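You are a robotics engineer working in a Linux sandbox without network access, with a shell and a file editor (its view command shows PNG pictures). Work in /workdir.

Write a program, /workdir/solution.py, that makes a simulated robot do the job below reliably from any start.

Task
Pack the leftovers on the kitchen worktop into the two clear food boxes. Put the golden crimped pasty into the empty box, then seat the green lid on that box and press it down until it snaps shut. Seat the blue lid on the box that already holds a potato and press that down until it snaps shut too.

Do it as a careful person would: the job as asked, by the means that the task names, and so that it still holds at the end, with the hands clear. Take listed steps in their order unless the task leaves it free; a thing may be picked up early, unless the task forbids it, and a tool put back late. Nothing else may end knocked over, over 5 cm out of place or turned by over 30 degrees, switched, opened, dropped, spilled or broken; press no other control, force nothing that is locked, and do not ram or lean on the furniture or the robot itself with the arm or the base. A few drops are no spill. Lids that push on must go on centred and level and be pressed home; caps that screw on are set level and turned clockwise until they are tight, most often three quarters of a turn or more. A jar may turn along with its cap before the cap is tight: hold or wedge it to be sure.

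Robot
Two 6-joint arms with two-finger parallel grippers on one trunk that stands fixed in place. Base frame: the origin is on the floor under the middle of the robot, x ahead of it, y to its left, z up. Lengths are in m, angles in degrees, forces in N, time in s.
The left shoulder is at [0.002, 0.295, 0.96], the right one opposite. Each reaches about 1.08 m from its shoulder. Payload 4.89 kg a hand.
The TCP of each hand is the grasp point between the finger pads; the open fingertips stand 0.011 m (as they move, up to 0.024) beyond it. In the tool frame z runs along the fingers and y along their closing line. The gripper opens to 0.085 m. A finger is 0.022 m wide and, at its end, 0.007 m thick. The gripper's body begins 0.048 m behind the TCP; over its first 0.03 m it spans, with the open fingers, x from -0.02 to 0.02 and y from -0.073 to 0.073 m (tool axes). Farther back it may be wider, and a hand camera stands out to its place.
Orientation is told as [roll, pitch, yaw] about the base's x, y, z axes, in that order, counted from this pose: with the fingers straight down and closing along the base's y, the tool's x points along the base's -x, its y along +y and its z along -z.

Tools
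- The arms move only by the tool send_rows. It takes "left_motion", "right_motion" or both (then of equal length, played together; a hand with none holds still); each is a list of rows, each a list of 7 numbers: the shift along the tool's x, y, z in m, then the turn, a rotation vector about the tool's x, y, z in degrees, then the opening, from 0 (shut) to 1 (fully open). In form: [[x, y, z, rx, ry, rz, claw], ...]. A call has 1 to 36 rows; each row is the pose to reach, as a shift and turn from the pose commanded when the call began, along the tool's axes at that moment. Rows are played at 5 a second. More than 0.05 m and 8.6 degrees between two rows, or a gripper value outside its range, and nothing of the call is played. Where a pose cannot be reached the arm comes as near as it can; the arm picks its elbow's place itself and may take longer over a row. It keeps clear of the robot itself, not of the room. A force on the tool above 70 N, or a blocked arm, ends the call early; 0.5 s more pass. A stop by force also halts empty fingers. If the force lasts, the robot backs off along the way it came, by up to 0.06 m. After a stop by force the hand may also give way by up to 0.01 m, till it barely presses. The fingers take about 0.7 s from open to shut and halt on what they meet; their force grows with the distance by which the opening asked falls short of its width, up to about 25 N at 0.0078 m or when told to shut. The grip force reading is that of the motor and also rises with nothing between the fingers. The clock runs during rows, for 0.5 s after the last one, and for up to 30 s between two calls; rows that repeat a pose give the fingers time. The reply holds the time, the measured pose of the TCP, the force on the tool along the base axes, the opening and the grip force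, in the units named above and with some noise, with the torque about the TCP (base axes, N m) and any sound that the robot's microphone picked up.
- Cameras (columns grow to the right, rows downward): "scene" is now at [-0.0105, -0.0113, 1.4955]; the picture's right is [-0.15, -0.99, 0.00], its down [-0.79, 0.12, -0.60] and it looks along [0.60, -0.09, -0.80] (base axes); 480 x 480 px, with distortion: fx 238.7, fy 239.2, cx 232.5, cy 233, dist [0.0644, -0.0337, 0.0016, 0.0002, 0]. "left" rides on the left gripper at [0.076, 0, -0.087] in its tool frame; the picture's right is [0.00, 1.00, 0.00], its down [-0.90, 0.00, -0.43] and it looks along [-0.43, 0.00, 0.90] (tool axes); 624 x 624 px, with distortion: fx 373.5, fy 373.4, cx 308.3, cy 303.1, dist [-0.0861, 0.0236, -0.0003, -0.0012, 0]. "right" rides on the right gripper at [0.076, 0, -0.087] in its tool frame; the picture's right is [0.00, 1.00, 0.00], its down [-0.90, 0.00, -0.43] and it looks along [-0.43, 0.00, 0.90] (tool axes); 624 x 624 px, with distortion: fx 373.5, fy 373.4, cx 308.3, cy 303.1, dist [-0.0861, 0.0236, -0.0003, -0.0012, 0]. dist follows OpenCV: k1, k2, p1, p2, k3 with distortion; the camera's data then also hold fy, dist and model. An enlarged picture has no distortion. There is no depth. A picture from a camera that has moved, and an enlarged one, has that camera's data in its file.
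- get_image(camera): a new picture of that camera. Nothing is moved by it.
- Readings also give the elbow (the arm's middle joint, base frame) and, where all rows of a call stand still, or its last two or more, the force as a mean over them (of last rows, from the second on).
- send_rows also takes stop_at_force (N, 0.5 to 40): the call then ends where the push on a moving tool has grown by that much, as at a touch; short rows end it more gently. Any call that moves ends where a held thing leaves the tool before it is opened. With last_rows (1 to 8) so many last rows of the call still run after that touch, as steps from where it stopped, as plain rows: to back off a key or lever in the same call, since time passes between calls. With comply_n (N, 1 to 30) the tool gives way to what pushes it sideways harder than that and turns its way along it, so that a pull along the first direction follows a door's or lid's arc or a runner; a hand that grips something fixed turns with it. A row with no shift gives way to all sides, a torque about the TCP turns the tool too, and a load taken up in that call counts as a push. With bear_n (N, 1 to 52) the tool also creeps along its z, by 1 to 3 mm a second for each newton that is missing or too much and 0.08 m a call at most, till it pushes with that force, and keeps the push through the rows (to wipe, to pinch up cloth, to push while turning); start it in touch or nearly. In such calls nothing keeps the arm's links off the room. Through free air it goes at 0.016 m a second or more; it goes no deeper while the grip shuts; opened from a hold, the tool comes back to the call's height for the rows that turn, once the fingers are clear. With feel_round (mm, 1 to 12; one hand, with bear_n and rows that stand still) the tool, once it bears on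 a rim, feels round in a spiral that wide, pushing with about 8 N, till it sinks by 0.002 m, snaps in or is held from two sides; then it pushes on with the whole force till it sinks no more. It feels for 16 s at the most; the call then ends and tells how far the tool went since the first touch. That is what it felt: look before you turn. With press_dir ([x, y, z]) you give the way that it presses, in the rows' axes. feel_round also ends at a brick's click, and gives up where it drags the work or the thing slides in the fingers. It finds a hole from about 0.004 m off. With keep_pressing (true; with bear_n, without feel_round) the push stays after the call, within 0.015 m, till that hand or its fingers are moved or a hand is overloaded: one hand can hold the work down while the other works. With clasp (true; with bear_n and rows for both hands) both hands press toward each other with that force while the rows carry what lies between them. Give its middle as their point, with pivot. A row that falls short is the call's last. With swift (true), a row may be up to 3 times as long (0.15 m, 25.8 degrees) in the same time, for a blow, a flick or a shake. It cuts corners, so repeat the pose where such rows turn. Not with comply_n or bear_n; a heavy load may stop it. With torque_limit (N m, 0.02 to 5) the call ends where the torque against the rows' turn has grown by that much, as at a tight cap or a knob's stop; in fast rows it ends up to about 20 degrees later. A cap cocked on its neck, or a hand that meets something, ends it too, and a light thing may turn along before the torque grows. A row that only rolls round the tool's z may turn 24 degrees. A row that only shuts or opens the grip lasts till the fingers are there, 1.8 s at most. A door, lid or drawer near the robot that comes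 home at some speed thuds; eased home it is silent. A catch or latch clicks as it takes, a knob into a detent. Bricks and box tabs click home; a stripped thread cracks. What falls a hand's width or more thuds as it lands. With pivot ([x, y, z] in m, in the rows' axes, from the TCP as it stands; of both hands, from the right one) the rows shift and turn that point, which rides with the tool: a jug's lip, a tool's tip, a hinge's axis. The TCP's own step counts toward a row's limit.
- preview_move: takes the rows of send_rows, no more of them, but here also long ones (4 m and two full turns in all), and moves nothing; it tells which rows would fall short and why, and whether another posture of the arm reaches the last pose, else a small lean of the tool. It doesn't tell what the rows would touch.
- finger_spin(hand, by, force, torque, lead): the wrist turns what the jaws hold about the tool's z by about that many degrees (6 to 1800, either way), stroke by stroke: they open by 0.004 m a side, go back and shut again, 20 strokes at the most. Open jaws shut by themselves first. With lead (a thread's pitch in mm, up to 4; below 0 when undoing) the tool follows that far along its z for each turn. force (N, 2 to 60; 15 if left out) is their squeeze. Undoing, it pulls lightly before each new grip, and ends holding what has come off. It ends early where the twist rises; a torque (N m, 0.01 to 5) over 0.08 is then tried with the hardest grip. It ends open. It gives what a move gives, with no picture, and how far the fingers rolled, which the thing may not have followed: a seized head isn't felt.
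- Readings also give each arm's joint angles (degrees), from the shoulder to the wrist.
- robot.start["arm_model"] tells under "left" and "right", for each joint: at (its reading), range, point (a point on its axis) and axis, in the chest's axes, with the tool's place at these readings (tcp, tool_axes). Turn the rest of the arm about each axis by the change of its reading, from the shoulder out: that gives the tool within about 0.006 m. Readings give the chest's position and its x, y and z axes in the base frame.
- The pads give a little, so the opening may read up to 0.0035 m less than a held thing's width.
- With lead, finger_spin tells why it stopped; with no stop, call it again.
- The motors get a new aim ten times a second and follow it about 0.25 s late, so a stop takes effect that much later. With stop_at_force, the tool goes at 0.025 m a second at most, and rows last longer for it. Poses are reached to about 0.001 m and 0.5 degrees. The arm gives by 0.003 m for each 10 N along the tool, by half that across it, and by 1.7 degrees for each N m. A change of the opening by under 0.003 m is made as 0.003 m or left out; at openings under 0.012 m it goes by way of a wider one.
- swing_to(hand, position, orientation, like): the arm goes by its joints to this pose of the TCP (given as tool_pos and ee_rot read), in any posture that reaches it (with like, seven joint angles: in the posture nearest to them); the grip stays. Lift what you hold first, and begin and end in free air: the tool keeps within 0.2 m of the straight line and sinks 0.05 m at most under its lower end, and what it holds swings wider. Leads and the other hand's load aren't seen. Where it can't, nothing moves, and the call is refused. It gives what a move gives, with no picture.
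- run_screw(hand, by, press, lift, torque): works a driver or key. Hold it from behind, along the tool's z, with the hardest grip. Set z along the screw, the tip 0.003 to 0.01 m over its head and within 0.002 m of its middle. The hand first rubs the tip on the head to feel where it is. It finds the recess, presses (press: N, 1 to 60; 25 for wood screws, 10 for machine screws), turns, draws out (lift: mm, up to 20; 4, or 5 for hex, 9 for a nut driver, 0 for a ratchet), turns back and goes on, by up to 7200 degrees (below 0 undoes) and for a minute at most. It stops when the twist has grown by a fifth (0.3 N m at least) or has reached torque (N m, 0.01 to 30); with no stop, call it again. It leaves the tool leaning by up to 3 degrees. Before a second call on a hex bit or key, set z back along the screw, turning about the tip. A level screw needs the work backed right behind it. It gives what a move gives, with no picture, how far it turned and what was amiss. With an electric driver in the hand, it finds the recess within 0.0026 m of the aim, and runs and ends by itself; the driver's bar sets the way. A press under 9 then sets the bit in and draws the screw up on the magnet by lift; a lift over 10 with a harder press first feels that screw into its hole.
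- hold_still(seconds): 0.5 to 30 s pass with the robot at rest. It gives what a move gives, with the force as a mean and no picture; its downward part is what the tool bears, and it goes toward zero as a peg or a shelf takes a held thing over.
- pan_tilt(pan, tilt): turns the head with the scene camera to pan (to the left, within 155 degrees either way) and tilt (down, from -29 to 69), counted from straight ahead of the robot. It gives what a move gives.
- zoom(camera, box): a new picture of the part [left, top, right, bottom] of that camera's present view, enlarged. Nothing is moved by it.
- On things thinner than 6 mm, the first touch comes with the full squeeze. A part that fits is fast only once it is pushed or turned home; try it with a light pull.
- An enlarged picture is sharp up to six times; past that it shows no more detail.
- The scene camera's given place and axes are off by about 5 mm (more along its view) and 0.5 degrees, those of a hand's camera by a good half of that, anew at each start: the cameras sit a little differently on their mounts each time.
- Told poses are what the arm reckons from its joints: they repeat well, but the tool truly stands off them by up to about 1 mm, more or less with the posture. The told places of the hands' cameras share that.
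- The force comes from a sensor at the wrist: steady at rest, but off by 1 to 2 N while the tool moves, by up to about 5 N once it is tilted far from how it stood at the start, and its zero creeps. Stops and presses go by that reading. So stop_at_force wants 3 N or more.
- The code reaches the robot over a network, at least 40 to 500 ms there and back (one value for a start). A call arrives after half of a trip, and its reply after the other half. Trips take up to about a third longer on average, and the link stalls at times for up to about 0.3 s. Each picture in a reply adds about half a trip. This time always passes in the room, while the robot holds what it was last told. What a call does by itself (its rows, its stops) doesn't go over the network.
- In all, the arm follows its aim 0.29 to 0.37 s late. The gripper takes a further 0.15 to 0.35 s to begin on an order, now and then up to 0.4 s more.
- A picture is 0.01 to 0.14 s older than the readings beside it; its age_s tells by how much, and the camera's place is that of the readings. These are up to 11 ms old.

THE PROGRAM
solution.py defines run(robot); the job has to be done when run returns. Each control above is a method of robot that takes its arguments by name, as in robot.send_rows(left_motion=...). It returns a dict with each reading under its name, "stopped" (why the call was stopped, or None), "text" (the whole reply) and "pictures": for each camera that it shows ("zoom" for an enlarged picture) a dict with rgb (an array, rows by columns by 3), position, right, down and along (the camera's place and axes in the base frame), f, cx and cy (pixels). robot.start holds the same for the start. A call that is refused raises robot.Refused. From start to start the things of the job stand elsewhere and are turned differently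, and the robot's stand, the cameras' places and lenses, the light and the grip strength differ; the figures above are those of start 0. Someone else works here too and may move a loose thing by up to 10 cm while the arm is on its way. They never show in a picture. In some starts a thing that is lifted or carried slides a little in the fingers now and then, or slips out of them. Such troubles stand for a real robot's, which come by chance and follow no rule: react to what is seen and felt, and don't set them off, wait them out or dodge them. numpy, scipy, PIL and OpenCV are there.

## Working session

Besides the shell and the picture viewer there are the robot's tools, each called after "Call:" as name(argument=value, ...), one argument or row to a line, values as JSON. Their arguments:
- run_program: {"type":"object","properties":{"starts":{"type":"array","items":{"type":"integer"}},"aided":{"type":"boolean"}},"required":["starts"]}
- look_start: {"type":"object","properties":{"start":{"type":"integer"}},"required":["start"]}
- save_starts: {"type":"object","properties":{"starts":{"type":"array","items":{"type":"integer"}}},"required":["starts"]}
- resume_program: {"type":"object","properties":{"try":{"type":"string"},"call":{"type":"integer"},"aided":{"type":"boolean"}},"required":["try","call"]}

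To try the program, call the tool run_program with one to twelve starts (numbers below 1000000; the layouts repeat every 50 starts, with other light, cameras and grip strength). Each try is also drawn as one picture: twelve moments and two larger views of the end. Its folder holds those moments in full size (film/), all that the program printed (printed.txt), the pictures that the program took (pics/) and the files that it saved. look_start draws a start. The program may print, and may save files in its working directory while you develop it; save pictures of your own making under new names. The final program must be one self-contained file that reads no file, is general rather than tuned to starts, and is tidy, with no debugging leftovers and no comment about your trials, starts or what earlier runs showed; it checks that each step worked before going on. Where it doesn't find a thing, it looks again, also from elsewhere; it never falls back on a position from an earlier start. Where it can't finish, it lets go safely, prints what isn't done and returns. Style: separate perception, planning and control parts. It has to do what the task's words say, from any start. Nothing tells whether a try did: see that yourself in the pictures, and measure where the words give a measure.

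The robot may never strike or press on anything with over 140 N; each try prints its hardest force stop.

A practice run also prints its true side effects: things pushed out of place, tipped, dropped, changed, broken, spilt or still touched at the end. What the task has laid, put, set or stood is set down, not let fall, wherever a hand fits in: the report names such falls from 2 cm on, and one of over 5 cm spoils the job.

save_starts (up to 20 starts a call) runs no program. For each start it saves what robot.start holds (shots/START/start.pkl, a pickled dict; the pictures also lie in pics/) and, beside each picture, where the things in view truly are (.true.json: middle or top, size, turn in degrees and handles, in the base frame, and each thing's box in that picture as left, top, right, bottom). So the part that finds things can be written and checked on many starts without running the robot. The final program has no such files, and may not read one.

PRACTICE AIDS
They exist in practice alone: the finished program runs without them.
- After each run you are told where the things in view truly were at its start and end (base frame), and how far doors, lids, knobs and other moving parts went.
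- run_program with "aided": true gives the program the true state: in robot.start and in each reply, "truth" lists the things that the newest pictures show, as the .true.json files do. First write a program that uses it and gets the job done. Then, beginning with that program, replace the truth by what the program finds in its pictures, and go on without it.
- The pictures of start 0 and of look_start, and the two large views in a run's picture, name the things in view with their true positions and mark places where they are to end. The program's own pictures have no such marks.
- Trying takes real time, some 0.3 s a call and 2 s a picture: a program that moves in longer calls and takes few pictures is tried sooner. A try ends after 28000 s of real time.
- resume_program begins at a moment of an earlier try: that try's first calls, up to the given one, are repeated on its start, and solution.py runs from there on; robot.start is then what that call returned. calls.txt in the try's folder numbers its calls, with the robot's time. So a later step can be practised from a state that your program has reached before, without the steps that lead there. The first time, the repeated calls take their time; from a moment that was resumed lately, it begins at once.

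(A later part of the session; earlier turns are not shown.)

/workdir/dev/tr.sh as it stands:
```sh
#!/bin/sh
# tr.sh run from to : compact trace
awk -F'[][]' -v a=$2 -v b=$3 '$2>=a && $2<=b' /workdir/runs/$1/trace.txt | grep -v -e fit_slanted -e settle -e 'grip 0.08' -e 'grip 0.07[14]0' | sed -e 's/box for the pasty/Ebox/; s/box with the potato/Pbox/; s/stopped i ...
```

Call:
run_program(
  starts=[13,21,1,7],
  aided=true,
)

```text
start 13: the program ran to its end; ended at 649 s after 165 calls; force stops 0; side effects: none; picture: runs/047_start13/film.png
truly, at the start (base frame, m): pasty middle [1.017, -0.273, 0.947], turned -102.0 degrees; food box middle [0.874, -0.082, 0.96], turned -132.0 degrees; food box middle [0.943, 0.098, 0.96], turned -132.0 degrees; cooker front left knob middle [0.263, -0.543, 0.857], turned to 180.0 degrees (shut 180.0, open 0.0); cooker back left knob middle [0.194, -0.62, 0.857], turned to 180.0 degrees (shut 180.0, open 0.0)
truly, at the end (base frame, m): pasty middle [1.017, -0.273, 0.947], turned -102.0 degrees; food box middle [0.874, -0.082, 0.96], turned -132.0 degrees; food box middle [0.943, 0.098, 0.96], turned -132.0 degrees
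truly, parts that move: cooker front left knob turns from 180 (shut) to 0 (open) degrees: 180 at the start, 180 to 180 on the way, 180 at the end; cooker back left knob turns from 180 (shut) to 0 (open) degrees: 180 at the start, 180 to 180 on the way, 180 at the end; top north units drawer slides from 0 (shut) to 475 (open) mm: 0 at the start, 0 to 0 on the way, 0 at the end; dial turns from 0 (shut) to 355 (open) degrees: 0 at the start, 0 to 0 on the way, 0 at the end; second north units drawer slides from 0 (shut) to 475 (open) mm: 0 at the start, 0 to 0 on the way, 0 at the end
  [39] the right forearm leant on something, up to 50 N 
Setback: the arm brushed against something
  [40] the right forearm leant on something, up to 50 N 
  [41] the right forearm leant on something, up to 39 N 
Setback: the arm brushed against something
  [54] the right forearm leant on something, up to 7 N 
Setback: the arm brushed against something
  [55] the right forearm leant on something, up to 11 N 
  [56] the right forearm leant on something, up to 10 N 
Setback: the arm brushed against something
Setback: the pasty can neither be gripped nor shifted where it lies
Setback: the pasty can neither be gripped nor shifted where it lies
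Setback: the pasty can neither be gripped nor shifted where it lies
Setback: the pasty can neither be gripped nor shifted where it lies
Setback: the pasty can neither be gripped nor shifted where it lies
Setback: the pasty can neither be gripped nor shifted where it lies
Setback: the pasty can neither be gripped nor shifted where it lies
Setback: the pasty can neither be gripped nor shifted where it lies
Setback: the pasty can neither be gripped nor shifted where it lies
Setback: the pasty can neither be gripped nor shifted where it lies
Setback: the pasty can neither be gripped nor shifted where it lies
Setback: the pasty can neither be gripped nor shifted where it lies
Setback: the pasty can neither be gripped nor shifted where it lies
Setback: the pasty can neither be gripped nor shifted where it lies
Setback: the pasty can neither be gripped nor shifted where it lies
Setback: the pasty can neither be gripped nor shifted where it lies
Setback: the pasty can neither be gripped nor shifted where it lies
Setback: the pasty can neither be gripped nor shifted where it lies
Setback: the pasty can neither be gripped nor shifted where it lies
Setback: the pasty can neither be gripped nor shifted where it lies
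Setback: the pasty can neither be gripped nor shifted where it lies
Not done: put the pasty into the empty box
Not done: shut the box for the pasty with the green lid
Not done: shut the box with the potato with the blue lid
Not done: leave the box for the pasty in its place
Not done: leave the box with the potato in its place

start 21: the program ran to its end; ended at 358 s after 159 calls; force stops 0; side effects: none; picture: runs/047_start21/film.png
truly, at the start (base frame, m): pasty middle [0.883, 0.036, 0.947], turned -75.0 degrees; food box middle [0.656, 0.198, 0.96], turned -32.0 degrees; food box middle [0.466, 0.159, 0.96], turned -85.0 degrees; lid middle [0.46, 0.329, 0.948], turned -85.0 degrees; pressure cooker lid catch middle [0.607, 0.654, 1.181], slid to 0.0 (shut 0.0, open 0.02); baking potato middle [0.466, 0.159, 0.959], turned -85.0 degrees; saucepan lid middle [0.7, -0.361, 1.045], turned -145.0 degrees; baking potato middle [0.635, 0.395, 0.954], turned -85.0 degrees; saucepan middle [0.631, -0.408, 0.979], turned -145.0 degrees; cooker front left knob middle [0.472, -0.775, 0.857], turned to 180.0 degrees (shut 180.0, open 0.0); pressure cooker stop button middle [0.634, 0.64, 0.995], slid to -0.0 (shut 0.0, open 0.003)
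truly, at the end (base frame, m): pasty middle [0.655, 0.198, 0.962], turned -36.0 degrees; food box middle [0.652, 0.193, 0.96], turned -31.0 degrees; food box middle [0.47, 0.16, 0.96], turned -85.0 degrees; second cooker-side wall cupboard cupboard door middle [0.709, 0.17, 1.678], turned to 0.0 degrees (shut 0.0, open 94.0); third cooker-side wall cupboard cupboard door middle [0.74, -0.175, 1.678], turned to 0.0 degrees (shut 0.0, open 94.0)
truly, parts that move: pressure cooker lid catch slides from 0 (shut) to 20 (open) mm: 0 at the start, 0 to 0 on the way, 0 at the end; cooker front left knob turns from 180 (shut) to 0 (open) degrees: 180 at the start, 180 to 180 on the way, 180 at the end; pressure cooker stop button slides from 0 (shut) to 3 (open) mm: -0 at the start, -0 to -0 on the way, -0 at the end; second cooker-side wall cupboard cupboard door turns from 0 (shut) to 94 (open) degrees: 0 at the start, 0 to 0 on the way, 0 at the end; third cooker-side wall cupboard cupboard door turns from 0 (shut) to 94 (open) degrees: 0 at the start, 0 to 0 on the way, 0 at the end; top north units drawer slides from 0 (shut) to 475 (open) mm: 0 at the start, 0 to 0 on the way, 0 at the end; dial turns from 0 (shut) to 355 (open) degrees: 0 at the start, 0 to 0 on the way, 0 at the end; second north units drawer slides from 0 (shut) to 475 (open) mm: 0 at the start, 0 to 0 on the way, 0 at the end
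  [54] STOP stopped in row 7 (left hand): the held thing left the tool; the commanded pose is now the 
Setback: stopped in row 7 (left hand): the held thing left the tool; the commanded pose is now the measured one
  [75] STOP stopped in row 3 (left hand): the held thing left the tool; the commanded pose is now the 
Setback: stopped in row 3 (left hand): the held thing left the tool; the commanded pose is now the measured one
  [115] heard snap
  [156] heard snap

start 1: the program ran to its end; ended at 260 s after 136 calls; force stops 0; side effects: none; picture: runs/047_start1/film.png
truly, at the start (base frame, m): pasty middle [0.882, 0.101, 0.947], turned -93.0 degrees; food box middle [0.678, -0.041, 0.96], turned 69.0 degrees; food box middle [0.483, 0.136, 0.96], turned -87.0 degrees; lid middle [0.489, -0.204, 0.948], turned -87.0 degrees; baking potato middle [0.483, 0.136, 0.959], turned -87.0 degrees; lid middle [0.484, 0.307, 0.948], turned -87.0 degrees; saucepan lid middle [0.696, -0.392, 1.045], turned -147.0 degrees; saucepan middle [0.626, -0.437, 0.979], turned -147.0 degrees
truly, at the end (base frame, m): pasty middle [0.651, 0.017, 0.966], turned -109.0 degrees; food box middle [0.65, 0.018, 0.96], turned 70.0 degrees; food box middle [0.487, 0.137, 0.96], turned -87.0 degrees; second cooker-side wall cupboard cupboard door middle [0.727, 0.137, 1.678], turned to 0.0 degrees (shut 0.0, open 94.0); third cooker-side wall cupboard cupboard door middle [0.744, -0.208, 1.678], turned to 0.0 degrees (shut 0.0, open 94.0)
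truly, parts that move: second cooker-side wall cupboard cupboard door turns from 0 (shut) to 94 (open) degrees: 0 at the start, 0 to 0 on the way, 0 at the end; third cooker-side wall cupboard cupboard door turns from 0 (shut) to 94 (open) degrees: 0 at the start, 0 to 0 on the way, 0 at the end; top north units drawer slides from 0 (shut) to 475 (open) mm: 0 at the start, 0 to 0 on the way, 0 at the end; dial turns from 0 (shut) to 355 (open) degrees: 0 at the start, 0 to 0 on the way, 0 at the end; second north units drawer slides from 0 (shut) to 475 (open) mm: 0 at the start, 0 to 0 on the way, 0 at the end; pressure cooker lid catch slides from 0 (shut) to 20 (open) mm: 0 at the start, 0 to 0 on the way, 0 at the end; pressure cooker start button slides from 0 (shut) to 3 (open) mm: -0 at the start, -0 to -0 on the way, -0 at the end
  [38] STOP stopped in row 3 (left hand): the held thing left the tool; the commanded pose is now the 
  [40] STOP stopped in row 3 (left hand): the held thing left the tool; the commanded pose is now the 
  [92] heard snap
  [133] heard snap

start 7: the program ran to its end; ended at 253 s after 127 calls; force stops 0; side effects: none; picture: runs/047_start7/film.png
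truly, at the start (base frame, m): pasty middle [0.629, 0.164, 0.947], turned -34.0 degrees; food box middle [0.667, -0.043, 0.96], turned 6.0 degrees; food box middle [0.441, 0.135, 0.96], turned -90.0 degrees; lid middle [0.451, 0.305, 0.948], turned -90.0 degrees; baking potato middle [0.441, 0.135, 0.959], turned -90.0 degrees; baking potato middle [0.631, 0.355, 0.954], turned -90.0 degrees; lid middle [0.43, -0.205, 0.948], turned -90.0 degrees; pressure cooker lid catch middle [0.627, 0.615, 1.181], slid to 0.0 (shut 0.0, open 0.02); dial middle [0.811, 0.304, 0.978], turned to 0.0 degrees (shut 0.0, open 355.0); kitchen timer middle [0.811, 0.304, 0.947], turned -90.0 degrees; pressure cooker stop button middle [0.652, 0.599, 0.995], slid to -0.0 (shut 0.0, open 0.003); top north units drawer middle [0.603, 0.131, 0.805], slid to 0.0 (shut 0.0, open 0.475)
truly, at the end (base frame, m): pasty middle [0.599, -0.057, 0.962], turned 1.0 degrees; food box middle [0.599, -0.062, 0.96], turned 5.0 degrees; food box middle [0.446, 0.136, 0.96], turned -90.0 degrees; third cooker-side wall cupboard cupboard door middle [0.684, -0.222, 1.678], turned to 0.0 degrees (shut 0.0, open 94.0); second cooker-side wall cupboard cupboard door middle [0.685, 0.124, 1.678], turned to 0.0 degrees (shut 0.0, open 94.0)
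truly, parts that move: pressure cooker lid catch slides from 0 (shut) to 20 (open) mm: 0 at the start, 0 to 0 on the way, 0 at the end; dial turns from 0 (shut) to 355 (open) degrees: 0 at the start, 0 to 0 on the way, 0 at the end; pressure cooker stop button slides from 0 (shut) to 3 (open) mm: -0 at the start, -0 to -0 on the way, -0 at the end; top north units drawer slides from 0 (shut) to 475 (open) mm: 0 at the start, 0 to 0 on the way, 0 at the end; second cooker-side wall cupboard cupboard door turns from 0 (shut) to 94 (open) degrees: 0 at the start, 0 to 0 on the way, 0 at the end; third cooker-side wall cupboard cupboard door turns from 0 (shut) to 94 (open) degrees: 0 at the start, 0 to 0 on the way, 0 at the end; second north units drawer slides from 0 (shut) to 475 (open) mm: 0 at the start, 0 to 0 on the way, 0 at the end; third north units drawer slides from 0 (shut) to 475 (open) mm: 0 at the start, 0 to 0 on the way, 0 at the end
  [83] heard snap
  [124] heard snap
```

View /workdir/runs/047_start13/film.png

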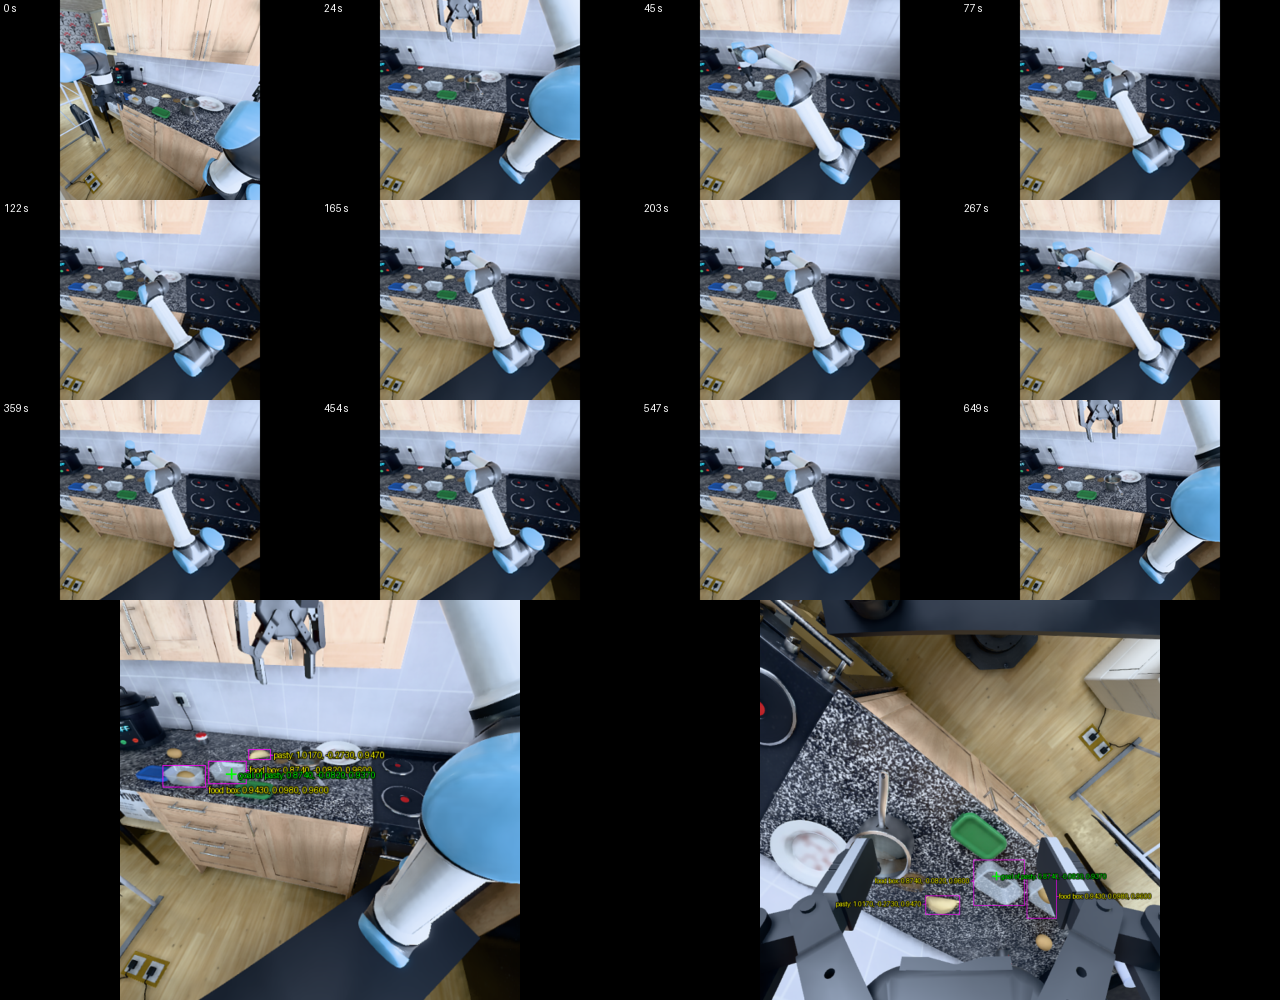

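```bash
cd /workdir && dev/tr.sh 047_start13 0 62; sed -n 30,58p runs/047_start13/calls.txt | cut -c1-200
```

```text
[6] see pasty 0.86/1.00 [0.9916 -0.2610 y-100.5] TRUE [1.017, -0.273, 0.947] y-102.0 t0
[6] see Ebox 0.82/1.00 [0.8542 -0.0760 y48.6] TRUE [0.874, -0.082, 0.96] y-132.0 t0
[6] see Pbox 0.95/1.00 [0.9179 0.1010 y48.3] TRUE [0.943, 0.098, 0.96] y-132.0 t0
[6] see green lid 0.95/1.00 [0.6930 -0.1411 0.9570 y48.3] 
[6] see blue lid 0.69/1.00 [1.0320 0.2179 0.9570 y47.2] 
[10] see blue lid 0.75/1.00 [1.0482 0.2173 0.9570 y48.3] 
[14] see blue lid 0.08/1.00 [1.1408 -0.5098 0.9570 y62.7] 
[18] see blue lid 0.69/1.00 [1.0339 0.2166 0.9570 y47.4] 
[22] see blue lid 0.70/1.00 [1.0375 0.2204 0.9570 y47.5] 
[33] see Ebox 0.94/1.00 [0.8741 -0.0825 y48.0] TRUE [0.874, -0.082, 0.96] y-132.0 t0
[33] see pasty 0.67/0.72 [1.0159 -0.2709 y-102.5] TRUE [1.017, -0.273, 0.947] y-102.0 t0
[35] see pasty 0.88/1.00 [1.0153 -0.2735 y-102.4] TRUE [1.017, -0.273, 0.947] y-102.0 t0
[39] PRINT   [39] the right forearm leant on something, up to 50 N 
[39] PRINT Setback: the arm brushed against something
[40] PRINT   [40] the right forearm leant on something, up to 50 N 
[40] grip 0.0430 z 0.9952 gap 0.0429 g 0.1
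[41] PRINT   [41] the right forearm leant on something, up to 39 N 
[41] PRINT Setback: the arm brushed against something
[42] grip 0.0459 z 1.0095 gap 0.0459 g 0.1
[43] DONE let_go_safely right lean 40
[47] see Ebox 0.91/1.00 [0.8744 -0.0829 y47.9] TRUE [0.874, -0.082, 0.96] y-132.0 t0
[47] see pasty 0.42/0.64 [0.9486 0.1199 y50.0] TRUE [1.017, -0.273, 0.947] y-102.0 t0
[49] see pasty 0.89/1.00 [1.0158 -0.2740 y-102.7] TRUE [1.017, -0.273, 0.947] y-102.0 t0
[53] feel False [0.2 0.2 0.3] z 0.9841 gap 0.0396 g 0.1
[54] PRINT   [54] the right forearm leant on something, up to 7 N 
[54] PRINT Setback: the arm brushed against something
[55] PRINT   [55] the right forearm leant on something, up to 11 N 
[55] grip 0.0426 z 0.9599 gap 0.0429 g 0.2
[56] PRINT   [56] the right forearm leant on something, up to 10 N 
[56] PRINT Setback: the arm brushed against something
[57] grip 0.0459 z 0.9828 gap 0.0455 g 0.0
[58] DONE let_go_safely right lean 40
[61] see Ebox 0.91/1.00 [0.8744 -0.0830 y48.0] TRUE [0.874, -0.082, 0.96] y-132.0 t0
[61] see pasty 0.44/0.64 [0.9485 0.1204 y50.0] TRUE [1.017, -0.273, 0.947] y-102.0 t0
30 45.3 s send_rows
31 45.6 s get_image
32 51.9 s send_rows
33 52.2 s get_image
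34 57.9 s send_rows
35 58.1 s get_image
36 72.0 s send_rows
37 73.3 s send_rows
38 74.6 s send_rows
39 77.5 s send_rows
40 79.7 s send_rows
41 82.0 s send_rows
42 84.3 s send_rows
43 86.3 s send_rows
44 94.4 s send_rows
45 97.1 s send_rows
46 99.1 s send_rows
47 99.4 s get_image
48 107.9 s send_rows
49 108.1 s get_image
50 121.7 s send_rows
51 122.9 s send_rows
52 124.2 s send_rows
53 127.3 s send_rows
54 131.8 s send_rows
55 134.0 s send_rows
56 136.3 s send_rows
57 138.5 s send_rows
58 140.8 s send_rows
```

Call:
run_program(
  starts=[0,2,4,6,8,9,10,11,14,16,17,18],
  aided=true,
)

```text
start 0: the program ran to its end; ended at 283 s after 128 calls; force stops 0; side effects: none; picture: runs/048_start0/film.png
truly, at the start (base frame, m): pasty middle [0.737, 0.054, 0.947], turned 20.0 degrees; food box middle [0.577, -0.132, 0.96], turned -94.0 degrees; food box middle [0.481, 0.052, 0.96], turned -94.0 degrees; baking potato middle [0.481, 0.052, 0.959], turned -94.0 degrees; lid middle [0.501, 0.221, 0.948], turned -94.0 degrees; lid middle [0.45, -0.287, 0.948], turned -94.0 degrees
truly, at the end (base frame, m): pasty middle [0.57, -0.131, 0.962], turned 81.0 degrees; food box middle [0.576, -0.13, 0.96], turned -94.0 degrees; food box middle [0.485, 0.052, 0.96], turned -93.0 degrees; third cooker-side wall cupboard cupboard door middle [0.702, -0.32, 1.678], turned to 0.0 degrees (shut 0.0, open 94.0)
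truly, parts that move: third cooker-side wall cupboard cupboard door turns from 0 (shut) to 94 (open) degrees: 0 at the start, 0 to 0 on the way, 0 at the end; top north units drawer slides from 0 (shut) to 475 (open) mm: 0 at the start, 0 to 0 on the way, 0 at the end; dial turns from 0 (shut) to 355 (open) degrees: 0 at the start, 0 to 0 on the way, 0 at the end; second north units drawer slides from 0 (shut) to 475 (open) mm: 0 at the start, 0 to 0 on the way, 0 at the end; pressure cooker stop button slides from 0 (shut) to 3 (open) mm: -0 at the start, -0 to -0 on the way, -0 at the end; third north units drawer slides from 0 (shut) to 475 (open) mm: 0 at the start, 0 to 0 on the way, 0 at the end; pressure cooker lid catch slides from 0 (shut) to 20 (open) mm: 0 at the start, 0 to 0 on the way, 0 at the end; pressure cooker start button slides from 0 (shut) to 3 (open) mm: -0 at the start, -0 to -0 on the way, -0 at the end
  [83] heard snap
  [125] heard snap

start 2: the program ran to its end; ended at 1605 s after 921 calls; force stops 0; side effects: food box/cap on the floor; picture: runs/048_start2/film.png
truly, at the start (base frame, m): pasty middle [0.831, 0.144, 0.947], turned 78.0 degrees; food box middle [0.655, 0.049, 0.96], turned -118.0 degrees; food box middle [0.512, 0.144, 0.96], turned -92.0 degrees; lid middle [0.529, 0.313, 0.948], turned -92.0 degrees; pressure cooker lid catch middle [0.716, 0.616, 1.181], slid to 0.0 (shut 0.0, open 0.02); lid middle [0.488, -0.196, 0.948], turned -92.0 degrees; baking potato middle [0.711, 0.356, 0.954], turned -92.0 degrees; baking potato middle [0.512, 0.144, 0.959], turned -92.0 degrees; pressure cooker stop button middle [0.74, 0.599, 0.995], slid to -0.0 (shut 0.0, open 0.003); pressure cooker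 start button middle [0.71, 0.646, 0.995], slid to -0.0 (shut 0.0, open 0.003); saucepan lid middle [0.677, -0.402, 1.045], turned -152.0 degrees; saucepan middle [0.604, -0.441, 0.979], turned -152.0 degrees; dial middle [0.889, 0.299, 0.978], turned to 0.0 degrees (shut 0.0, open 355.0)
truly, at the end (base frame, m): pasty middle [0.681, 0.112, 0.964], turned 63.0 degrees; food box middle [0.687, 0.113, 0.96], turned -117.0 degrees; food box middle [0.512, 0.144, 0.96], turned -92.0 degrees; third cooker-side wall cupboard cupboard door middle [0.741, -0.223, 1.678], turned to 0.0 degrees (shut 0.0, open 94.0)
truly, parts that move: pressure cooker lid catch slides from 0 (shut) to 20 (open) mm: 0 at the start, 0 to 0 on the way, 0 at the end; pressure cooker stop button slides from 0 (shut) to 3 (open) mm: -0 at the start, -0 to -0 on the way, -0 at the end; pressure cooker start button slides from 0 (shut) to 3 (open) mm: -0 at the start, -0 to -0 on the way, -0 at the end; dial turns from 0 (shut) to 355 (open) degrees: 0 at the start, 0 to 0 on the way, 0 at the end; third cooker-side wall cupboard cupboard door turns from 0 (shut) to 94 (open) degrees: 0 at the start, 0 to 0 on the way, 0 at the end; top north units drawer slides from 0 (shut) to 475 (open) mm: 0 at the start, 0 to 0 on the way, 0 at the end; second north units drawer slides from 0 (shut) to 475 (open) mm: 0 at the start, 0 to 0 on the way, 0 at the end
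  [31] STOP stopped in row 3 (left hand): the held thing left the tool; the commanded pose is now the 
  [59] STOP stopped in row 4 (left hand): the held thing left the tool; the commanded pose is now the 
Setback: stopped in row 4 (left hand): the held thing left the tool; the commanded pose is now the measured one
  [99] heard snap
  [123] STOP stopped in row 6 (left hand): the held thing left the tool; the commanded pose is now the 
Setback: stopped in row 6 (left hand): the held thing left the tool; the commanded pose is now the measured one
Setback: the fingers missed the lid's rim
Setback: the fingers missed the lid's rim
Setback: the fingers missed the lid's rim
  [164] heard thud
Setback: the blue lid is not to be found
Setback: the blue lid is not to be found
Setback: the blue lid is not to be found
Setback: the blue lid is not to be found
Setback: the blue lid is not to be found
Setback: the blue lid is not to be found
Setback: the blue lid is not to be found
Setback: the blue lid is not to be found
Setback: the blue lid is not to be found
Setback: the blue lid is not to be found
Setback: the blue lid is not to be found
Setback: the blue lid is not to be found
Setback: the blue lid is not to be found
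Setback: the blue lid is not to be found
Setback: the blue lid is not to be found
Setback: the blue lid is not to be found
Setback: the blue lid is not to be found
Setback: the blue lid is not to be found
Setback: the blue lid is not to be found
Setback: the blue lid is not to be found
Setback: the blue lid is not to be found
Not done: shut the box with the potato with the blue lid
Not done: leave the box for the pasty in its place
Not done: leave the box with the potato in its place

start 4: the program ran to its end; ended at 1006 s after 363 calls; force stops 0; side effects: none; picture: runs/048_start4/film.png
truly, at the start (base frame, m): pasty middle [0.919, -0.053, 0.947], turned 17.0 degrees; food box middle [0.734, 0.015, 0.96], turned 162.0 degrees; food box middle [0.502, 0.104, 0.96], turned -93.0 degrees; lid middle [0.475, -0.235, 0.948], turned -93.0 degrees; baking potato middle [0.502, 0.104, 0.959], turned -93.0 degrees; saucepan lid middle [0.662, -0.444, 1.045], turned -153.0 degrees; lid middle [0.521, 0.273, 0.948], turned -93.0 degrees; saucepan middle [0.588, -0.481, 0.979], turned -153.0 degrees
truly, at the end (base frame, m): pasty middle [0.738, 0.021, 0.962], turned -20.0 degrees; food box middle [0.736, 0.016, 0.96], turned 162.0 degrees; food box middle [0.502, 0.104, 0.96], turned -93.0 degrees; third cooker-side wall cupboard cupboard door middle [0.728, -0.265, 1.678], turned to 0.0 degrees (shut 0.0, open 94.0)
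truly, parts that move: third cooker-side wall cupboard cupboard door turns from 0 (shut) to 94 (open) degrees: 0 at the start, 0 to 0 on the way, 0 at the end; top north units drawer slides from 0 (shut) to 475 (open) mm: 0 at the start, 0 to 0 on the way, 0 at the end; dial turns from 0 (shut) to 355 (open) degrees: 0 at the start, 0 to 0 on the way, 0 at the end; second north units drawer slides from 0 (shut) to 475 (open) mm: 0 at the start, 0 to 0 on the way, 0 at the end; pressure cooker stop button slides from 0 (shut) to 3 (open) mm: -0 at the start, -0 to -0 on the way, -0 at the end; pressure cooker lid catch slides from 0 (shut) to 20 (open) mm: 0 at the start, 0 to 0 on the way, 0 at the end; pressure cooker start button slides from 0 (shut) to 3 (open) mm: -0 at the start, -0 to -0 on the way, -0 at the end
  [57] STOP stopped in row 5 (right hand): the held thing left the tool; the commanded pose is now the
Setback: stopped in row 5 (right hand): the held thing left the tool; the commanded pose is now the measured one
  [100] heard snap
  [115] STOP stopped in row 5 (right hand): the held thing left the tool; the commanded pose is now the
Setback: stopped in row 5 (right hand): the held thing left the tool; the commanded pose is now the measured one
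  [132] STOP stopped in row 8 (right hand): the held thing left the tool; the commanded pose is now the
Setback: stopped in row 8 (right hand): the held thing left the tool; the commanded pose is now the measured one
Setback: the fingers did not come down where they should
Setback: the fingers did not come down where they should
Setback: the fingers did not come down where they should
Setback: the fingers did not come down where they should
Setback: the fingers did not come down where they should
Setback: the fingers did not come down where they should
Setback: the fingers did not come down where they should
Setback: the fingers did not come down where they should
Setback: the fingers did not come down where they should
Setback: the fingers did not come down where they should
Setback: the fingers did not come down where they should
Setback: the fingers did not come down where they should
Setback: the fingers did not come down where they should
Setback: the fingers did not come down where they should
Setback: the fingers did not come down where they should
Setback: the fingers did not come down where they should
Setback: the fingers did not come down where they should
Setback: the fingers did not come down where they should
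Setback: the fingers did not come down where they should
Setback: the fingers did not come down where they should
Setback: the fingers did not come down where they should
Setback: the fingers did not come down where they should
Setback: the fingers did not come down where they should
Not done: shut the box with the potato with the blue lid
Not done: leave the box for the pasty in its place
Not done: leave the box with the potato in its place

start 6: the program ran to its end; ended at 1050 s after 389 calls; force stops 0; side effects: none; picture: runs/048_start6/film.png
truly, at the start (base frame, m): pasty middle [0.667, 0.193, 0.947], turned 66.0 degrees; food box middle [0.778, -0.051, 0.96], turned -85.0 degrees; food box middle [0.508, 0.165, 0.96], turned -91.0 degrees; baking potato middle [0.508, 0.165, 0.959], turned -91.0 degrees; lid middle [0.494, -0.175, 0.948], turned -91.0 degrees; lid middle [0.52, 0.335, 0.948], turned -91.0 degrees
truly, at the end (base frame, m): pasty middle [0.777, -0.045, 0.963], turned 100.0 degrees; food box middle [0.783, -0.048, 0.96], turned -84.0 degrees; food box middle [0.508, 0.165, 0.96], turned -91.0 degrees; third cooker-side wall cupboard cupboard door middle [0.747, -0.195, 1.678], turned to 0.0 degrees (shut 0.0, open 94.0)
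truly, parts that move: third cooker-side wall cupboard cupboard door turns from 0 (shut) to 94 (open) degrees: 0 at the start, 0 to 0 on the way, 0 at the end; top north units drawer slides from 0 (shut) to 475 (open) mm: 0 at the start, 0 to 0 on the way, 0 at the end; dial turns from 0 (shut) to 355 (open) degrees: 0 at the start, 0 to 0 on the way, 0 at the end; second north units drawer slides from 0 (shut) to 475 (open) mm: 0 at the start, 0 to 0 on the way, 0 at the end; pressure cooker stop button slides from 0 (shut) to 3 (open) mm: -0 at the start, -0 to -0 on the way, -0 at the end; third north units drawer slides from 0 (shut) to 475 (open) mm: 0 at the start, 0 to 0 on the way, 0 at the end; pressure cooker lid catch slides from 0 (shut) to 20 (open) mm: 0 at the start, 0 to 0 on the way, 0 at the end; pressure cooker start button slides from 0 (shut) to 3 (open) mm: -0 at the start, -0 to -0 on the way, -0 at the end
  [55] STOP stopped in row 5 (right hand): the held thing left the tool; the commanded pose is now the
Setback: stopped in row 5 (right hand): the held thing left the tool; the commanded pose is now the measured one
  [71] STOP stopped in row 6 (right hand): the held thing left the tool; the commanded pose is now the
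Setback: stopped in row 6 (right hand): the held thing left the tool; the commanded pose is now the measured one
  [112] heard snap
  [139] STOP stopped in row 4 (left hand): the held thing left the tool; the commanded pose is now the 
Setback: stopped in row 4 (left hand): the held thing left the tool; the commanded pose is now the measured one
  [158] STOP stopped in row 5 (left hand): the held thing left the tool; the commanded pose is now the 
Setback: stopped in row 5 (left hand): the held thing left the tool; the commanded pose is now the measured one
Setback: the fingers did not come down where they should
Setback: the fingers did not come down where they should
Setback: the fingers did not come down where they should
Setback: the fingers did not come down where they should
Setback: the fingers did not come down where they should
Setback: the fingers did not come down where they should
Setback: the fingers did not come down where they should
Setback: the fingers did not come down where they should
Setback: the fingers did not come down where they should
Setback: the fingers did not come down where they should
Setback: the fingers did not come down where they should
Setback: the fingers did not come down where they should
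Setback: the fingers did not come down where they should
Setback: the fingers did not come down where they should
Setback: the fingers did not come down where they should
Setback: the fingers did not come down where they should
Setback: the fingers did not come down where they should
Setback: the fingers did not come down where they should
Setback: the fingers did not come down where they should
Setback: the fingers did not come down where they should
Setback: the fingers did not come down where they should
Setback: the fingers did not come down where they should
Setback: the fingers did not come down where they should
Not done: shut the box with the potato with the blue lid
Not done: leave the box for the pasty in its place
Not done: leave the box with the potato in its place

start 8: the program ran to its end; ended at 620 s after 284 calls; force stops 0; side effects: none; picture: runs/048_start8/film.png
truly, at the start (base frame, m): pasty middle [0.889, -0.242, 0.947], turned -114.0 degrees; food box middle [0.712, -0.218, 0.96], turned -7.0 degrees; food box middle [0.496, 0.035, 0.96], turned -96.0 degrees; lid middle [0.452, -0.302, 0.948], turned -96.0 degrees; baking potato middle [0.496, 0.035, 0.959], turned -96.0 degrees; saucepan lid middle [0.628, -0.519, 1.045], turned -156.0 degrees; lid middle [0.522, 0.203, 0.948], turned -96.0 degrees; saucepan middle [0.553, -0.553, 0.979], turned -156.0 degrees
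truly, at the end (base frame, m): pasty middle [0.711, -0.223, 0.962], turned 178.0 degrees; food box middle [0.713, -0.218, 0.96], turned -7.0 degrees; food box middle [0.5, 0.034, 0.96], turned -96.0 degrees; third cooker-side wall cupboard cupboard door middle [0.703, -0.344, 1.678], turned to 0.0 degrees (shut 0.0, open 94.0)
truly, parts that move: third cooker-side wall cupboard cupboard door turns from 0 (shut) to 94 (open) degrees: 0 at the start, 0 to 0 on the way, 0 at the end; top north units drawer slides from 0 (shut) to 475 (open) mm: 0 at the start, 0 to 0 on the way, 0 at the end; dial turns from 0 (shut) to 355 (open) degrees: 0 at the start, 0 to 0 on the way, 0 at the end; second north units drawer slides from 0 (shut) to 475 (open) mm: 0 at the start, 0 to 0 on the way, 0 at the end; pressure cooker stop button slides from 0 (shut) to 3 (open) mm: -0 at the start, -0 to -0 on the way, -0 at the end; pressure cooker lid catch slides from 0 (shut) to 20 (open) mm: 0 at the start, 0 to 0 on the way, 0 at the end; pressure cooker start button slides from 0 (shut) to 3 (open) mm: -0 at the start, -0 to -0 on the way, -0 at the end
  [68] STOP stopped in row 14 (right hand): the held thing left the tool; the commanded pose is now th
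Setback: stopped in row 14 (right hand): the held thing left the tool; the commanded pose is now the measured one
  [80] STOP stopped in row 6 (right hand): the held thing left the tool; the commanded pose is now the
Setback: stopped in row 6 (right hand): the held thing left the tool; the commanded pose is now the measured one
Setback: the fingers missed the lid's rim
  [105] STOP stopped in row 5 (right hand): the held thing left the tool; the commanded pose is now the
Setback: stopped in row 5 (right hand): the held thing left the tool; the commanded pose is now the measured one
  [115] STOP stopped in row 10 (right hand): the held thing left the tool; the commanded pose is now th
Setback: the fingers missed the lid's rim
Setback: the fingers missed the lid's rim
Setback: the fingers missed the lid's rim
Setback: the fingers missed the lid's rim
  [172] STOP stopped in row 3 (right hand): the held thing left the tool; the commanded pose is now the
Setback: stopped in row 3 (right hand): the held thing left the tool; the commanded pose is now the measured one
Setback: the fingers missed the lid's rim
  [223] heard snap
  [264] heard snap

start 9: the program ran to its end; ended at 278 s after 124 calls; force stops 0; side effects: none; picture: runs/048_start9/film.png
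truly, at the start (base frame, m): pasty middle [0.728, -0.03, 0.947], turned -42.0 degrees; food box middle [0.571, -0.06, 0.96], turned -89.0 degrees; food box middle [0.498, 0.119, 0.96], turned -89.0 degrees; baking potato middle [0.498, 0.119, 0.959], turned -89.0 degrees; lid middle [0.494, -0.221, 0.948], turned -89.0 degrees; lid middle [0.505, 0.289, 0.948], turned -89.0 degrees
truly, at the end (base frame, m): pasty middle [0.574, -0.058, 0.962], turned -88.0 degrees; food box middle [0.568, -0.059, 0.96], turned -90.0 degrees; food box middle [0.501, 0.118, 0.96], turned -89.0 degrees; third cooker-side wall cupboard cupboard door middle [0.748, -0.234, 1.678], turned to 0.0 degrees (shut 0.0, open 94.0)
truly, parts that move: third cooker-side wall cupboard cupboard door turns from 0 (shut) to 94 (open) degrees: 0 at the start, 0 to 0 on the way, 0 at the end; top north units drawer slides from 0 (shut) to 475 (open) mm: 0 at the start, 0 to 0 on the way, 0 at the end; dial turns from 0 (shut) to 355 (open) degrees: 0 at the start, 0 to 0 on the way, 0 at the end; second north units drawer slides from 0 (shut) to 475 (open) mm: 0 at the start, 0 to 0 on the way, 0 at the end; pressure cooker stop button slides from 0 (shut) to 3 (open) mm: -0 at the start, -0 to -0 on the way, -0 at the end; pressure cooker lid catch slides from 0 (shut) to 20 (open) mm: 0 at the start, 0 to 0 on the way, 0 at the end; pressure cooker start button slides from 0 (shut) to 3 (open) mm: -0 at the start, -0 to -0 on the way, -0 at the end
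  [79] heard snap
  [121] heard snap

start 10: the program ran to its end; ended at 321 s after 138 calls; force stops 0; side effects: none; picture: runs/048_start10/film.png
truly, at the start (base frame, m): pasty middle [0.709, 0.126, 0.947], turned 25.0 degrees; food box middle [0.775, -0.117, 0.96], turned -65.0 degrees; food box middle [0.518, 0.136, 0.96], turned -86.0 degrees; baking potato middle [0.518, 0.136, 0.959], turned -86.0 degrees; lid middle [0.529, -0.204, 0.948], turned -86.0 degrees; lid middle [0.517, 0.306, 0.948], turned -86.0 degrees
truly, at the end (base frame, m): pasty middle [0.783, -0.111, 0.962], turned -69.0 degrees; food box middle [0.778, -0.114, 0.96], turned -64.0 degrees; food box middle [0.522, 0.136, 0.96], turned -86.0 degrees
truly, parts that move: top north units drawer slides from 0 (shut) to 475 (open) mm: 0 at the start, 0 to 0 on the way, 0 at the end; dial turns from 0 (shut) to 355 (open) degrees: 0 at the start, 0 to 0 on the way, 0 at the end; second north units drawer slides from 0 (shut) to 475 (open) mm: 0 at the start, 0 to 0 on the way, 0 at the end; third north units drawer slides from 0 (shut) to 475 (open) mm: 0 at the start, 0 to 0 on the way, 0 at the end; pressure cooker stop button slides from 0 (shut) to 3 (open) mm: -0 at the start, -0 to -0 on the way, -0 at the end; pressure cooker lid catch slides from 0 (shut) to 20 (open) mm: 0 at the start, 0 to 0 on the way, 0 at the end; pressure cooker start button slides from 0 (shut) to 3 (open) mm: -0 at the start, -0 to -0 on the way, -0 at the end
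  [93] heard snap
  [135] heard snap

start 11: the program ran to its end; ended at 270 s after 129 calls; force stops 0; side effects: none; picture: runs/048_start11/film.png
truly, at the start (base frame, m): pasty middle [0.665, 0.068, 0.947], turned -64.0 degrees; food box middle [0.7, -0.143, 0.96], turned 175.0 degrees; food box middle [0.493, 0.14, 0.96], turned -92.0 degrees; baking potato middle [0.493, 0.14, 0.959], turned -92.0 degrees; lid middle [0.472, -0.2, 0.948], turned -92.0 degrees; lid middle [0.509, 0.309, 0.948], turned -92.0 degrees
truly, at the end (base frame, m): pasty middle [0.702, -0.135, 0.962], turned -1.0 degrees; food box middle [0.701, -0.14, 0.96], turned 174.0 degrees; food box middle [0.497, 0.14, 0.96], turned -92.0 degrees; third cooker-side wall cupboard cupboard door middle [0.725, -0.225, 1.678], turned to 0.0 degrees (shut 0.0, open 94.0); second cooker-side wall cupboard cupboard door middle [0.736, 0.12, 1.678], turned to 0.0 degrees (shut 0.0, open 94.0)
truly, parts that move: second cooker-side wall cupboard cupboard door turns from 0 (shut) to 94 (open) degrees: 0 at the start, 0 to 0 on the way, 0 at the end; third cooker-side wall cupboard cupboard door turns from 0 (shut) to 94 (open) degrees: 0 at the start, 0 to 0 on the way, 0 at the end; top north units drawer slides from 0 (shut) to 475 (open) mm: 0 at the start, 0 to 0 on the way, 0 at the end; dial turns from 0 (shut) to 355 (open) degrees: 0 at the start, 0 to 0 on the way, 0 at the end; second north units drawer slides from 0 (shut) to 475 (open) mm: 0 at the start, 0 to 0 on the way, 0 at the end; third north units drawer slides from 0 (shut) to 475 (open) mm: 0 at the start, 0 to 0 on the way, 0 at the end; pressure cooker stop button slides from 0 (shut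) to 3 (open) mm: -0 at the start, -0 to -0 on the way, -0 at the end; pressure cooker lid catch slides from 0 (shut) to 20 (open) mm: 0 at the start, 0 to 0 on the way, 0 at the end
  [83] heard snap
  [126] heard snap

start 14: the program ran to its end; ended at 322 s after 132 calls; force stops 0; side effects: none; picture: runs/048_start14/film.png
truly, at the start (base frame, m): pasty middle [0.684, 0.197, 0.947], turned -141.0 degrees; food box middle [0.636, -0.19, 0.96], turned 101.0 degrees; food box middle [0.46, 0.124, 0.96], turned -92.0 degrees; baking potato middle [0.46, 0.124, 0.959], turned -92.0 degrees; lid middle [0.439, -0.215, 0.948], turned -92.0 degrees; lid middle [0.475, 0.294, 0.948], turned -92.0 degrees; saucepan lid middle [0.63, -0.419, 1.045], turned -152.0 degrees; baking potato middle [0.656, 0.339, 0.954], turned -92.0 degrees; saucepan middle [0.557, -0.459, 0.979], turned -152.0 degrees
truly, at the end (base frame, m): pasty middle [0.637, -0.194, 0.962], turned 95.0 degrees; food box middle [0.641, -0.19, 0.96], turned 100.0 degrees; food box middle [0.464, 0.124, 0.96], turned -92.0 degrees; third cooker-side wall cupboard cupboard door middle [0.692, -0.24, 1.678], turned to 0.0 degrees (shut 0.0, open 94.0); second cooker-side wall cupboard cupboard door middle [0.703, 0.106, 1.678], turned to 0.0 degrees (shut 0.0, open 94.0)
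truly, parts that move: second cooker-side wall cupboard cupboard door turns from 0 (shut) to 94 (open) degrees: 0 at the start, 0 to 0 on the way, 0 at the end; third cooker-side wall cupboard cupboard door turns from 0 (shut) to 94 (open) degrees: 0 at the start, 0 to 0 on the way, 0 at the end; top north units drawer slides from 0 (shut) to 475 (open) mm: 0 at the start, 0 to 0 on the way, 0 at the end; dial turns from 0 (shut) to 355 (open) degrees: 0 at the start, 0 to 0 on the way, 0 at the end; second north units drawer slides from 0 (shut) to 475 (open) mm: 0 at the start, 0 to 0 on the way, 0 at the end; pressure cooker stop button slides from 0 (shut) to 3 (open) mm: -0 at the start, -0 to -0 on the way, -0 at the end; pressure cooker lid claw slides from 0 (shut) to 20 (open) mm: 0 at the start, 0 to 0 on the way, 0 at the end; pressure cooker lid catch slides from 0 (shut) to 20 (open) mm: 0 at the start, 0 to 0 on the way, 0 at the end
  [90] heard snap
  [129] heard snap

start 16: the program ran to its end; ended at 367 s after 166 calls; force stops 1, the hardest at 70 N; side effects: none; picture: runs/048_start16/film.png
truly, at the start (base frame, m): pasty middle [0.64, 0.026, 0.947], turned -9.0 degrees; food box middle [0.587, -0.153, 0.96], turned -31.0 degrees; food box middle [0.45, 0.166, 0.96], turned -91.0 degrees; saucepan lid middle [0.624, -0.377, 1.045], turned -151.0 degrees; lid middle [0.432, -0.173, 0.948], turned -91.0 degrees; saucepan middle [0.551, -0.417, 0.979], turned -151.0 degrees; baking potato middle [0.45, 0.166, 0.959], turned -91.0 degrees; lid middle [0.464, 0.336, 0.948], turned -91.0 degrees
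truly, at the end (base frame, m): food box middle [0.588, -0.155, 0.96], turned -31.0 degrees; food box middle [0.454, 0.167, 0.96], turned -92.0 degrees; third cooker-side wall cupboard cupboard door middle [0.685, -0.197, 1.678], turned to 0.0 degrees (shut 0.0, open 94.0); second cooker-side wall cupboard cupboard door middle [0.694, 0.149, 1.678], turned to 0.0 degrees (shut 0.0, open 94.0)
truly, parts that move: second cooker-side wall cupboard cupboard door turns from 0 (shut) to 94 (open) degrees: 0 at the start, 0 to 0 on the way, 0 at the end; third cooker-side wall cupboard cupboard door turns from 0 (shut) to 94 (open) degrees: 0 at the start, 0 to 0 on the way, 0 at the end; top north units drawer slides from 0 (shut) to 475 (open) mm: 0 at the start, 0 to 0 on the way, 0 at the end; second north units drawer slides from 0 (shut) to 475 (open) mm: 0 at the start, 0 to 0 on the way, 0 at the end; dial turns from 0 (shut) to 355 (open) degrees: 0 at the start, 0 to 0 on the way, 0 at the end; pressure cooker stop button slides from 0 (shut) to 3 (open) mm: -0 at the start, -0 to -0 on the way, -0 at the end; pressure cooker lid catch slides from 0 (shut) to 20 (open) mm: 0 at the start, 0 to 0 on the way, 0 at the end; pressure cooker start button slides from 0 (shut) to 3 (open) mm: -0 at the start, -0 to -0 on the way, -0 at the end
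  [67] STOP stopped in row 4 (left hand): the force on the tool passed its limit at 70 N (the readings
Setback: stopped in row 4 (left hand): the force on the tool passed its limit at 70 N (the readings are from after the stop); the commanded pose is now the measured one
  [109] heard snap
  [163] heard snap

start 17: the program ran to its end; ended at 454 s after 185 calls; force stops 0; side effects: none; picture: runs/048_start17/film.png
truly, at the start (base frame, m): pasty middle [0.657, 0.065, 0.947], turned -51.0 degrees; food box middle [0.627, -0.143, 0.96], turned -78.0 degrees; food box middle [0.465, 0.167, 0.96], turned -88.0 degrees; baking potato middle [0.465, 0.167, 0.959], turned -88.0 degrees; saucepan lid middle [0.669, -0.365, 1.045], turned -148.0 degrees; lid middle [0.466, -0.173, 0.948], turned -88.0 degrees; lid middle [0.47, 0.337, 0.948], turned -88.0 degrees; saucepan middle [0.599, -0.409, 0.979], turned -148.0 degrees; baking potato middle [0.648, 0.393, 0.954], turned -88.0 degrees; top north units drawer middle [0.627, 0.168, 0.805], slid to 0.0 (shut 0.0, open 0.475)
truly, at the end (base frame, m): pasty middle [0.623, -0.141, 0.965], turned -84.0 degrees; food box middle [0.622, -0.144, 0.96], turned -79.0 degrees; food box middle [0.469, 0.167, 0.96], turned -88.0 degrees; second cooker-side wall cupboard cupboard door middle [0.709, 0.163, 1.678], turned to 0.0 degrees (shut 0.0, open 94.0); third cooker-side wall cupboard cupboard door middle [0.72, -0.182, 1.678], turned to 0.0 degrees (shut 0.0, open 94.0)
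truly, parts that move: top north units drawer slides from 0 (shut) to 475 (open) mm: 0 at the start, 0 to 0 on the way, 0 at the end; second cooker-side wall cupboard cupboard door turns from 0 (shut) to 94 (open) degrees: 0 at the start, 0 to 0 on the way, 0 at the end; third cooker-side wall cupboard cupboard door turns from 0 (shut) to 94 (open) degrees: 0 at the start, 0 to 0 on the way, 0 at the end; dial turns from 0 (shut) to 355 (open) degrees: 0 at the start, 0 to 0 on the way, 0 at the end; second north units drawer slides from 0 (shut) to 475 (open) mm: 0 at the start, 0 to 0 on the way, 0 at the end; pressure cooker stop button slides from 0 (shut) to 3 (open) mm: -0 at the start, -0 to -0 on the way, -0 at the end; pressure cooker lid catch slides from 0 (shut) to 20 (open) mm: 0 at the start, 0 to 0 on the way, 0 at the end; pressure cooker start button slides from 0 (shut) to 3 (open) mm: -0 at the start, -0 to -0 on the way, -0 at the end
  [79] STOP stopped in row 7 (left hand): the held thing left the tool; the commanded pose is now the 
Setback: stopped in row 7 (left hand): the held thing left the tool; the commanded pose is now the measured one
  [97] STOP stopped in row 10 (left hand): the held thing left the tool; the commanded pose is now the
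Setback: stopped in row 10 (left hand): the held thing left the tool; the commanded pose is now the measured one
  [138] heard snap
  [182] heard snap

start 18: the program ran to its end; ended at 294 s after 119 calls; force stops 0; side effects: none; picture: runs/048_start18/film.png
truly, at the start (base frame, m): pasty middle [0.794, -0.029, 0.947], turned -74.0 degrees; food box middle [0.727, -0.216, 0.96], turned 115.0 degrees; food box middle [0.493, 0.11, 0.96], turned -96.0 degrees; lid middle [0.521, 0.278, 0.948], turned -96.0 degrees; baking potato middle [0.493, 0.11, 0.959], turned -96.0 degrees; baking potato middle [0.705, 0.309, 0.954], turned -96.0 degrees; lid middle [0.448, -0.227, 0.948], turned -96.0 degrees; pressure cooker lid catch middle [0.727, 0.568, 1.181], slid to 0.0 (shut 0.0, open 0.02); dial middle [0.879, 0.24, 0.978], turned to 0.0 degrees (shut 0.0, open 355.0); top north units drawer middle [0.654, 0.09, 0.805], slid to 0.0 (shut 0.0, open 0.475); kitchen timer middle [0.879, 0.24, 0.947], turned -96.0 degrees
truly, at the end (base frame, m): pasty middle [0.732, -0.215, 0.962], turned -60.0 degrees; food box middle [0.727, -0.217, 0.96], turned 115.0 degrees; food box middle [0.497, 0.109, 0.96], turned -96.0 degrees; third cooker-side wall cupboard cupboard door middle [0.699, -0.271, 1.678], turned to 0.0 degrees (shut 0.0, open 94.0)
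truly, parts that move: pressure cooker lid catch slides from 0 (shut) to 20 (open) mm: 0 at the start, 0 to 0 on the way, 0 at the end; dial turns from 0 (shut) to 355 (open) degrees: 0 at the start, 0 to 0 on the way, 0 at the end; top north units drawer slides from 0 (shut) to 475 (open) mm: 0 at the start, 0 to 0 on the way, 0 at the end; third cooker-side wall cupboard cupboard door turns from 0 (shut) to 94 (open) degrees: 0 at the start, 0 to 0 on the way, 0 at the end; second north units drawer slides from 0 (shut) to 475 (open) mm: 0 at the start, 0 to 0 on the way, 0 at the end; pressure cooker stop button slides from 0 (shut) to 3 (open) mm: -0 at the start, -0 to -0 on the way, -0 at the end; pressure cooker start button slides from 0 (shut) to 3 (open) mm: -0 at the start, -0 to -0 on the way, -0 at the end
  [78] heard snap
  [116] heard snap
```

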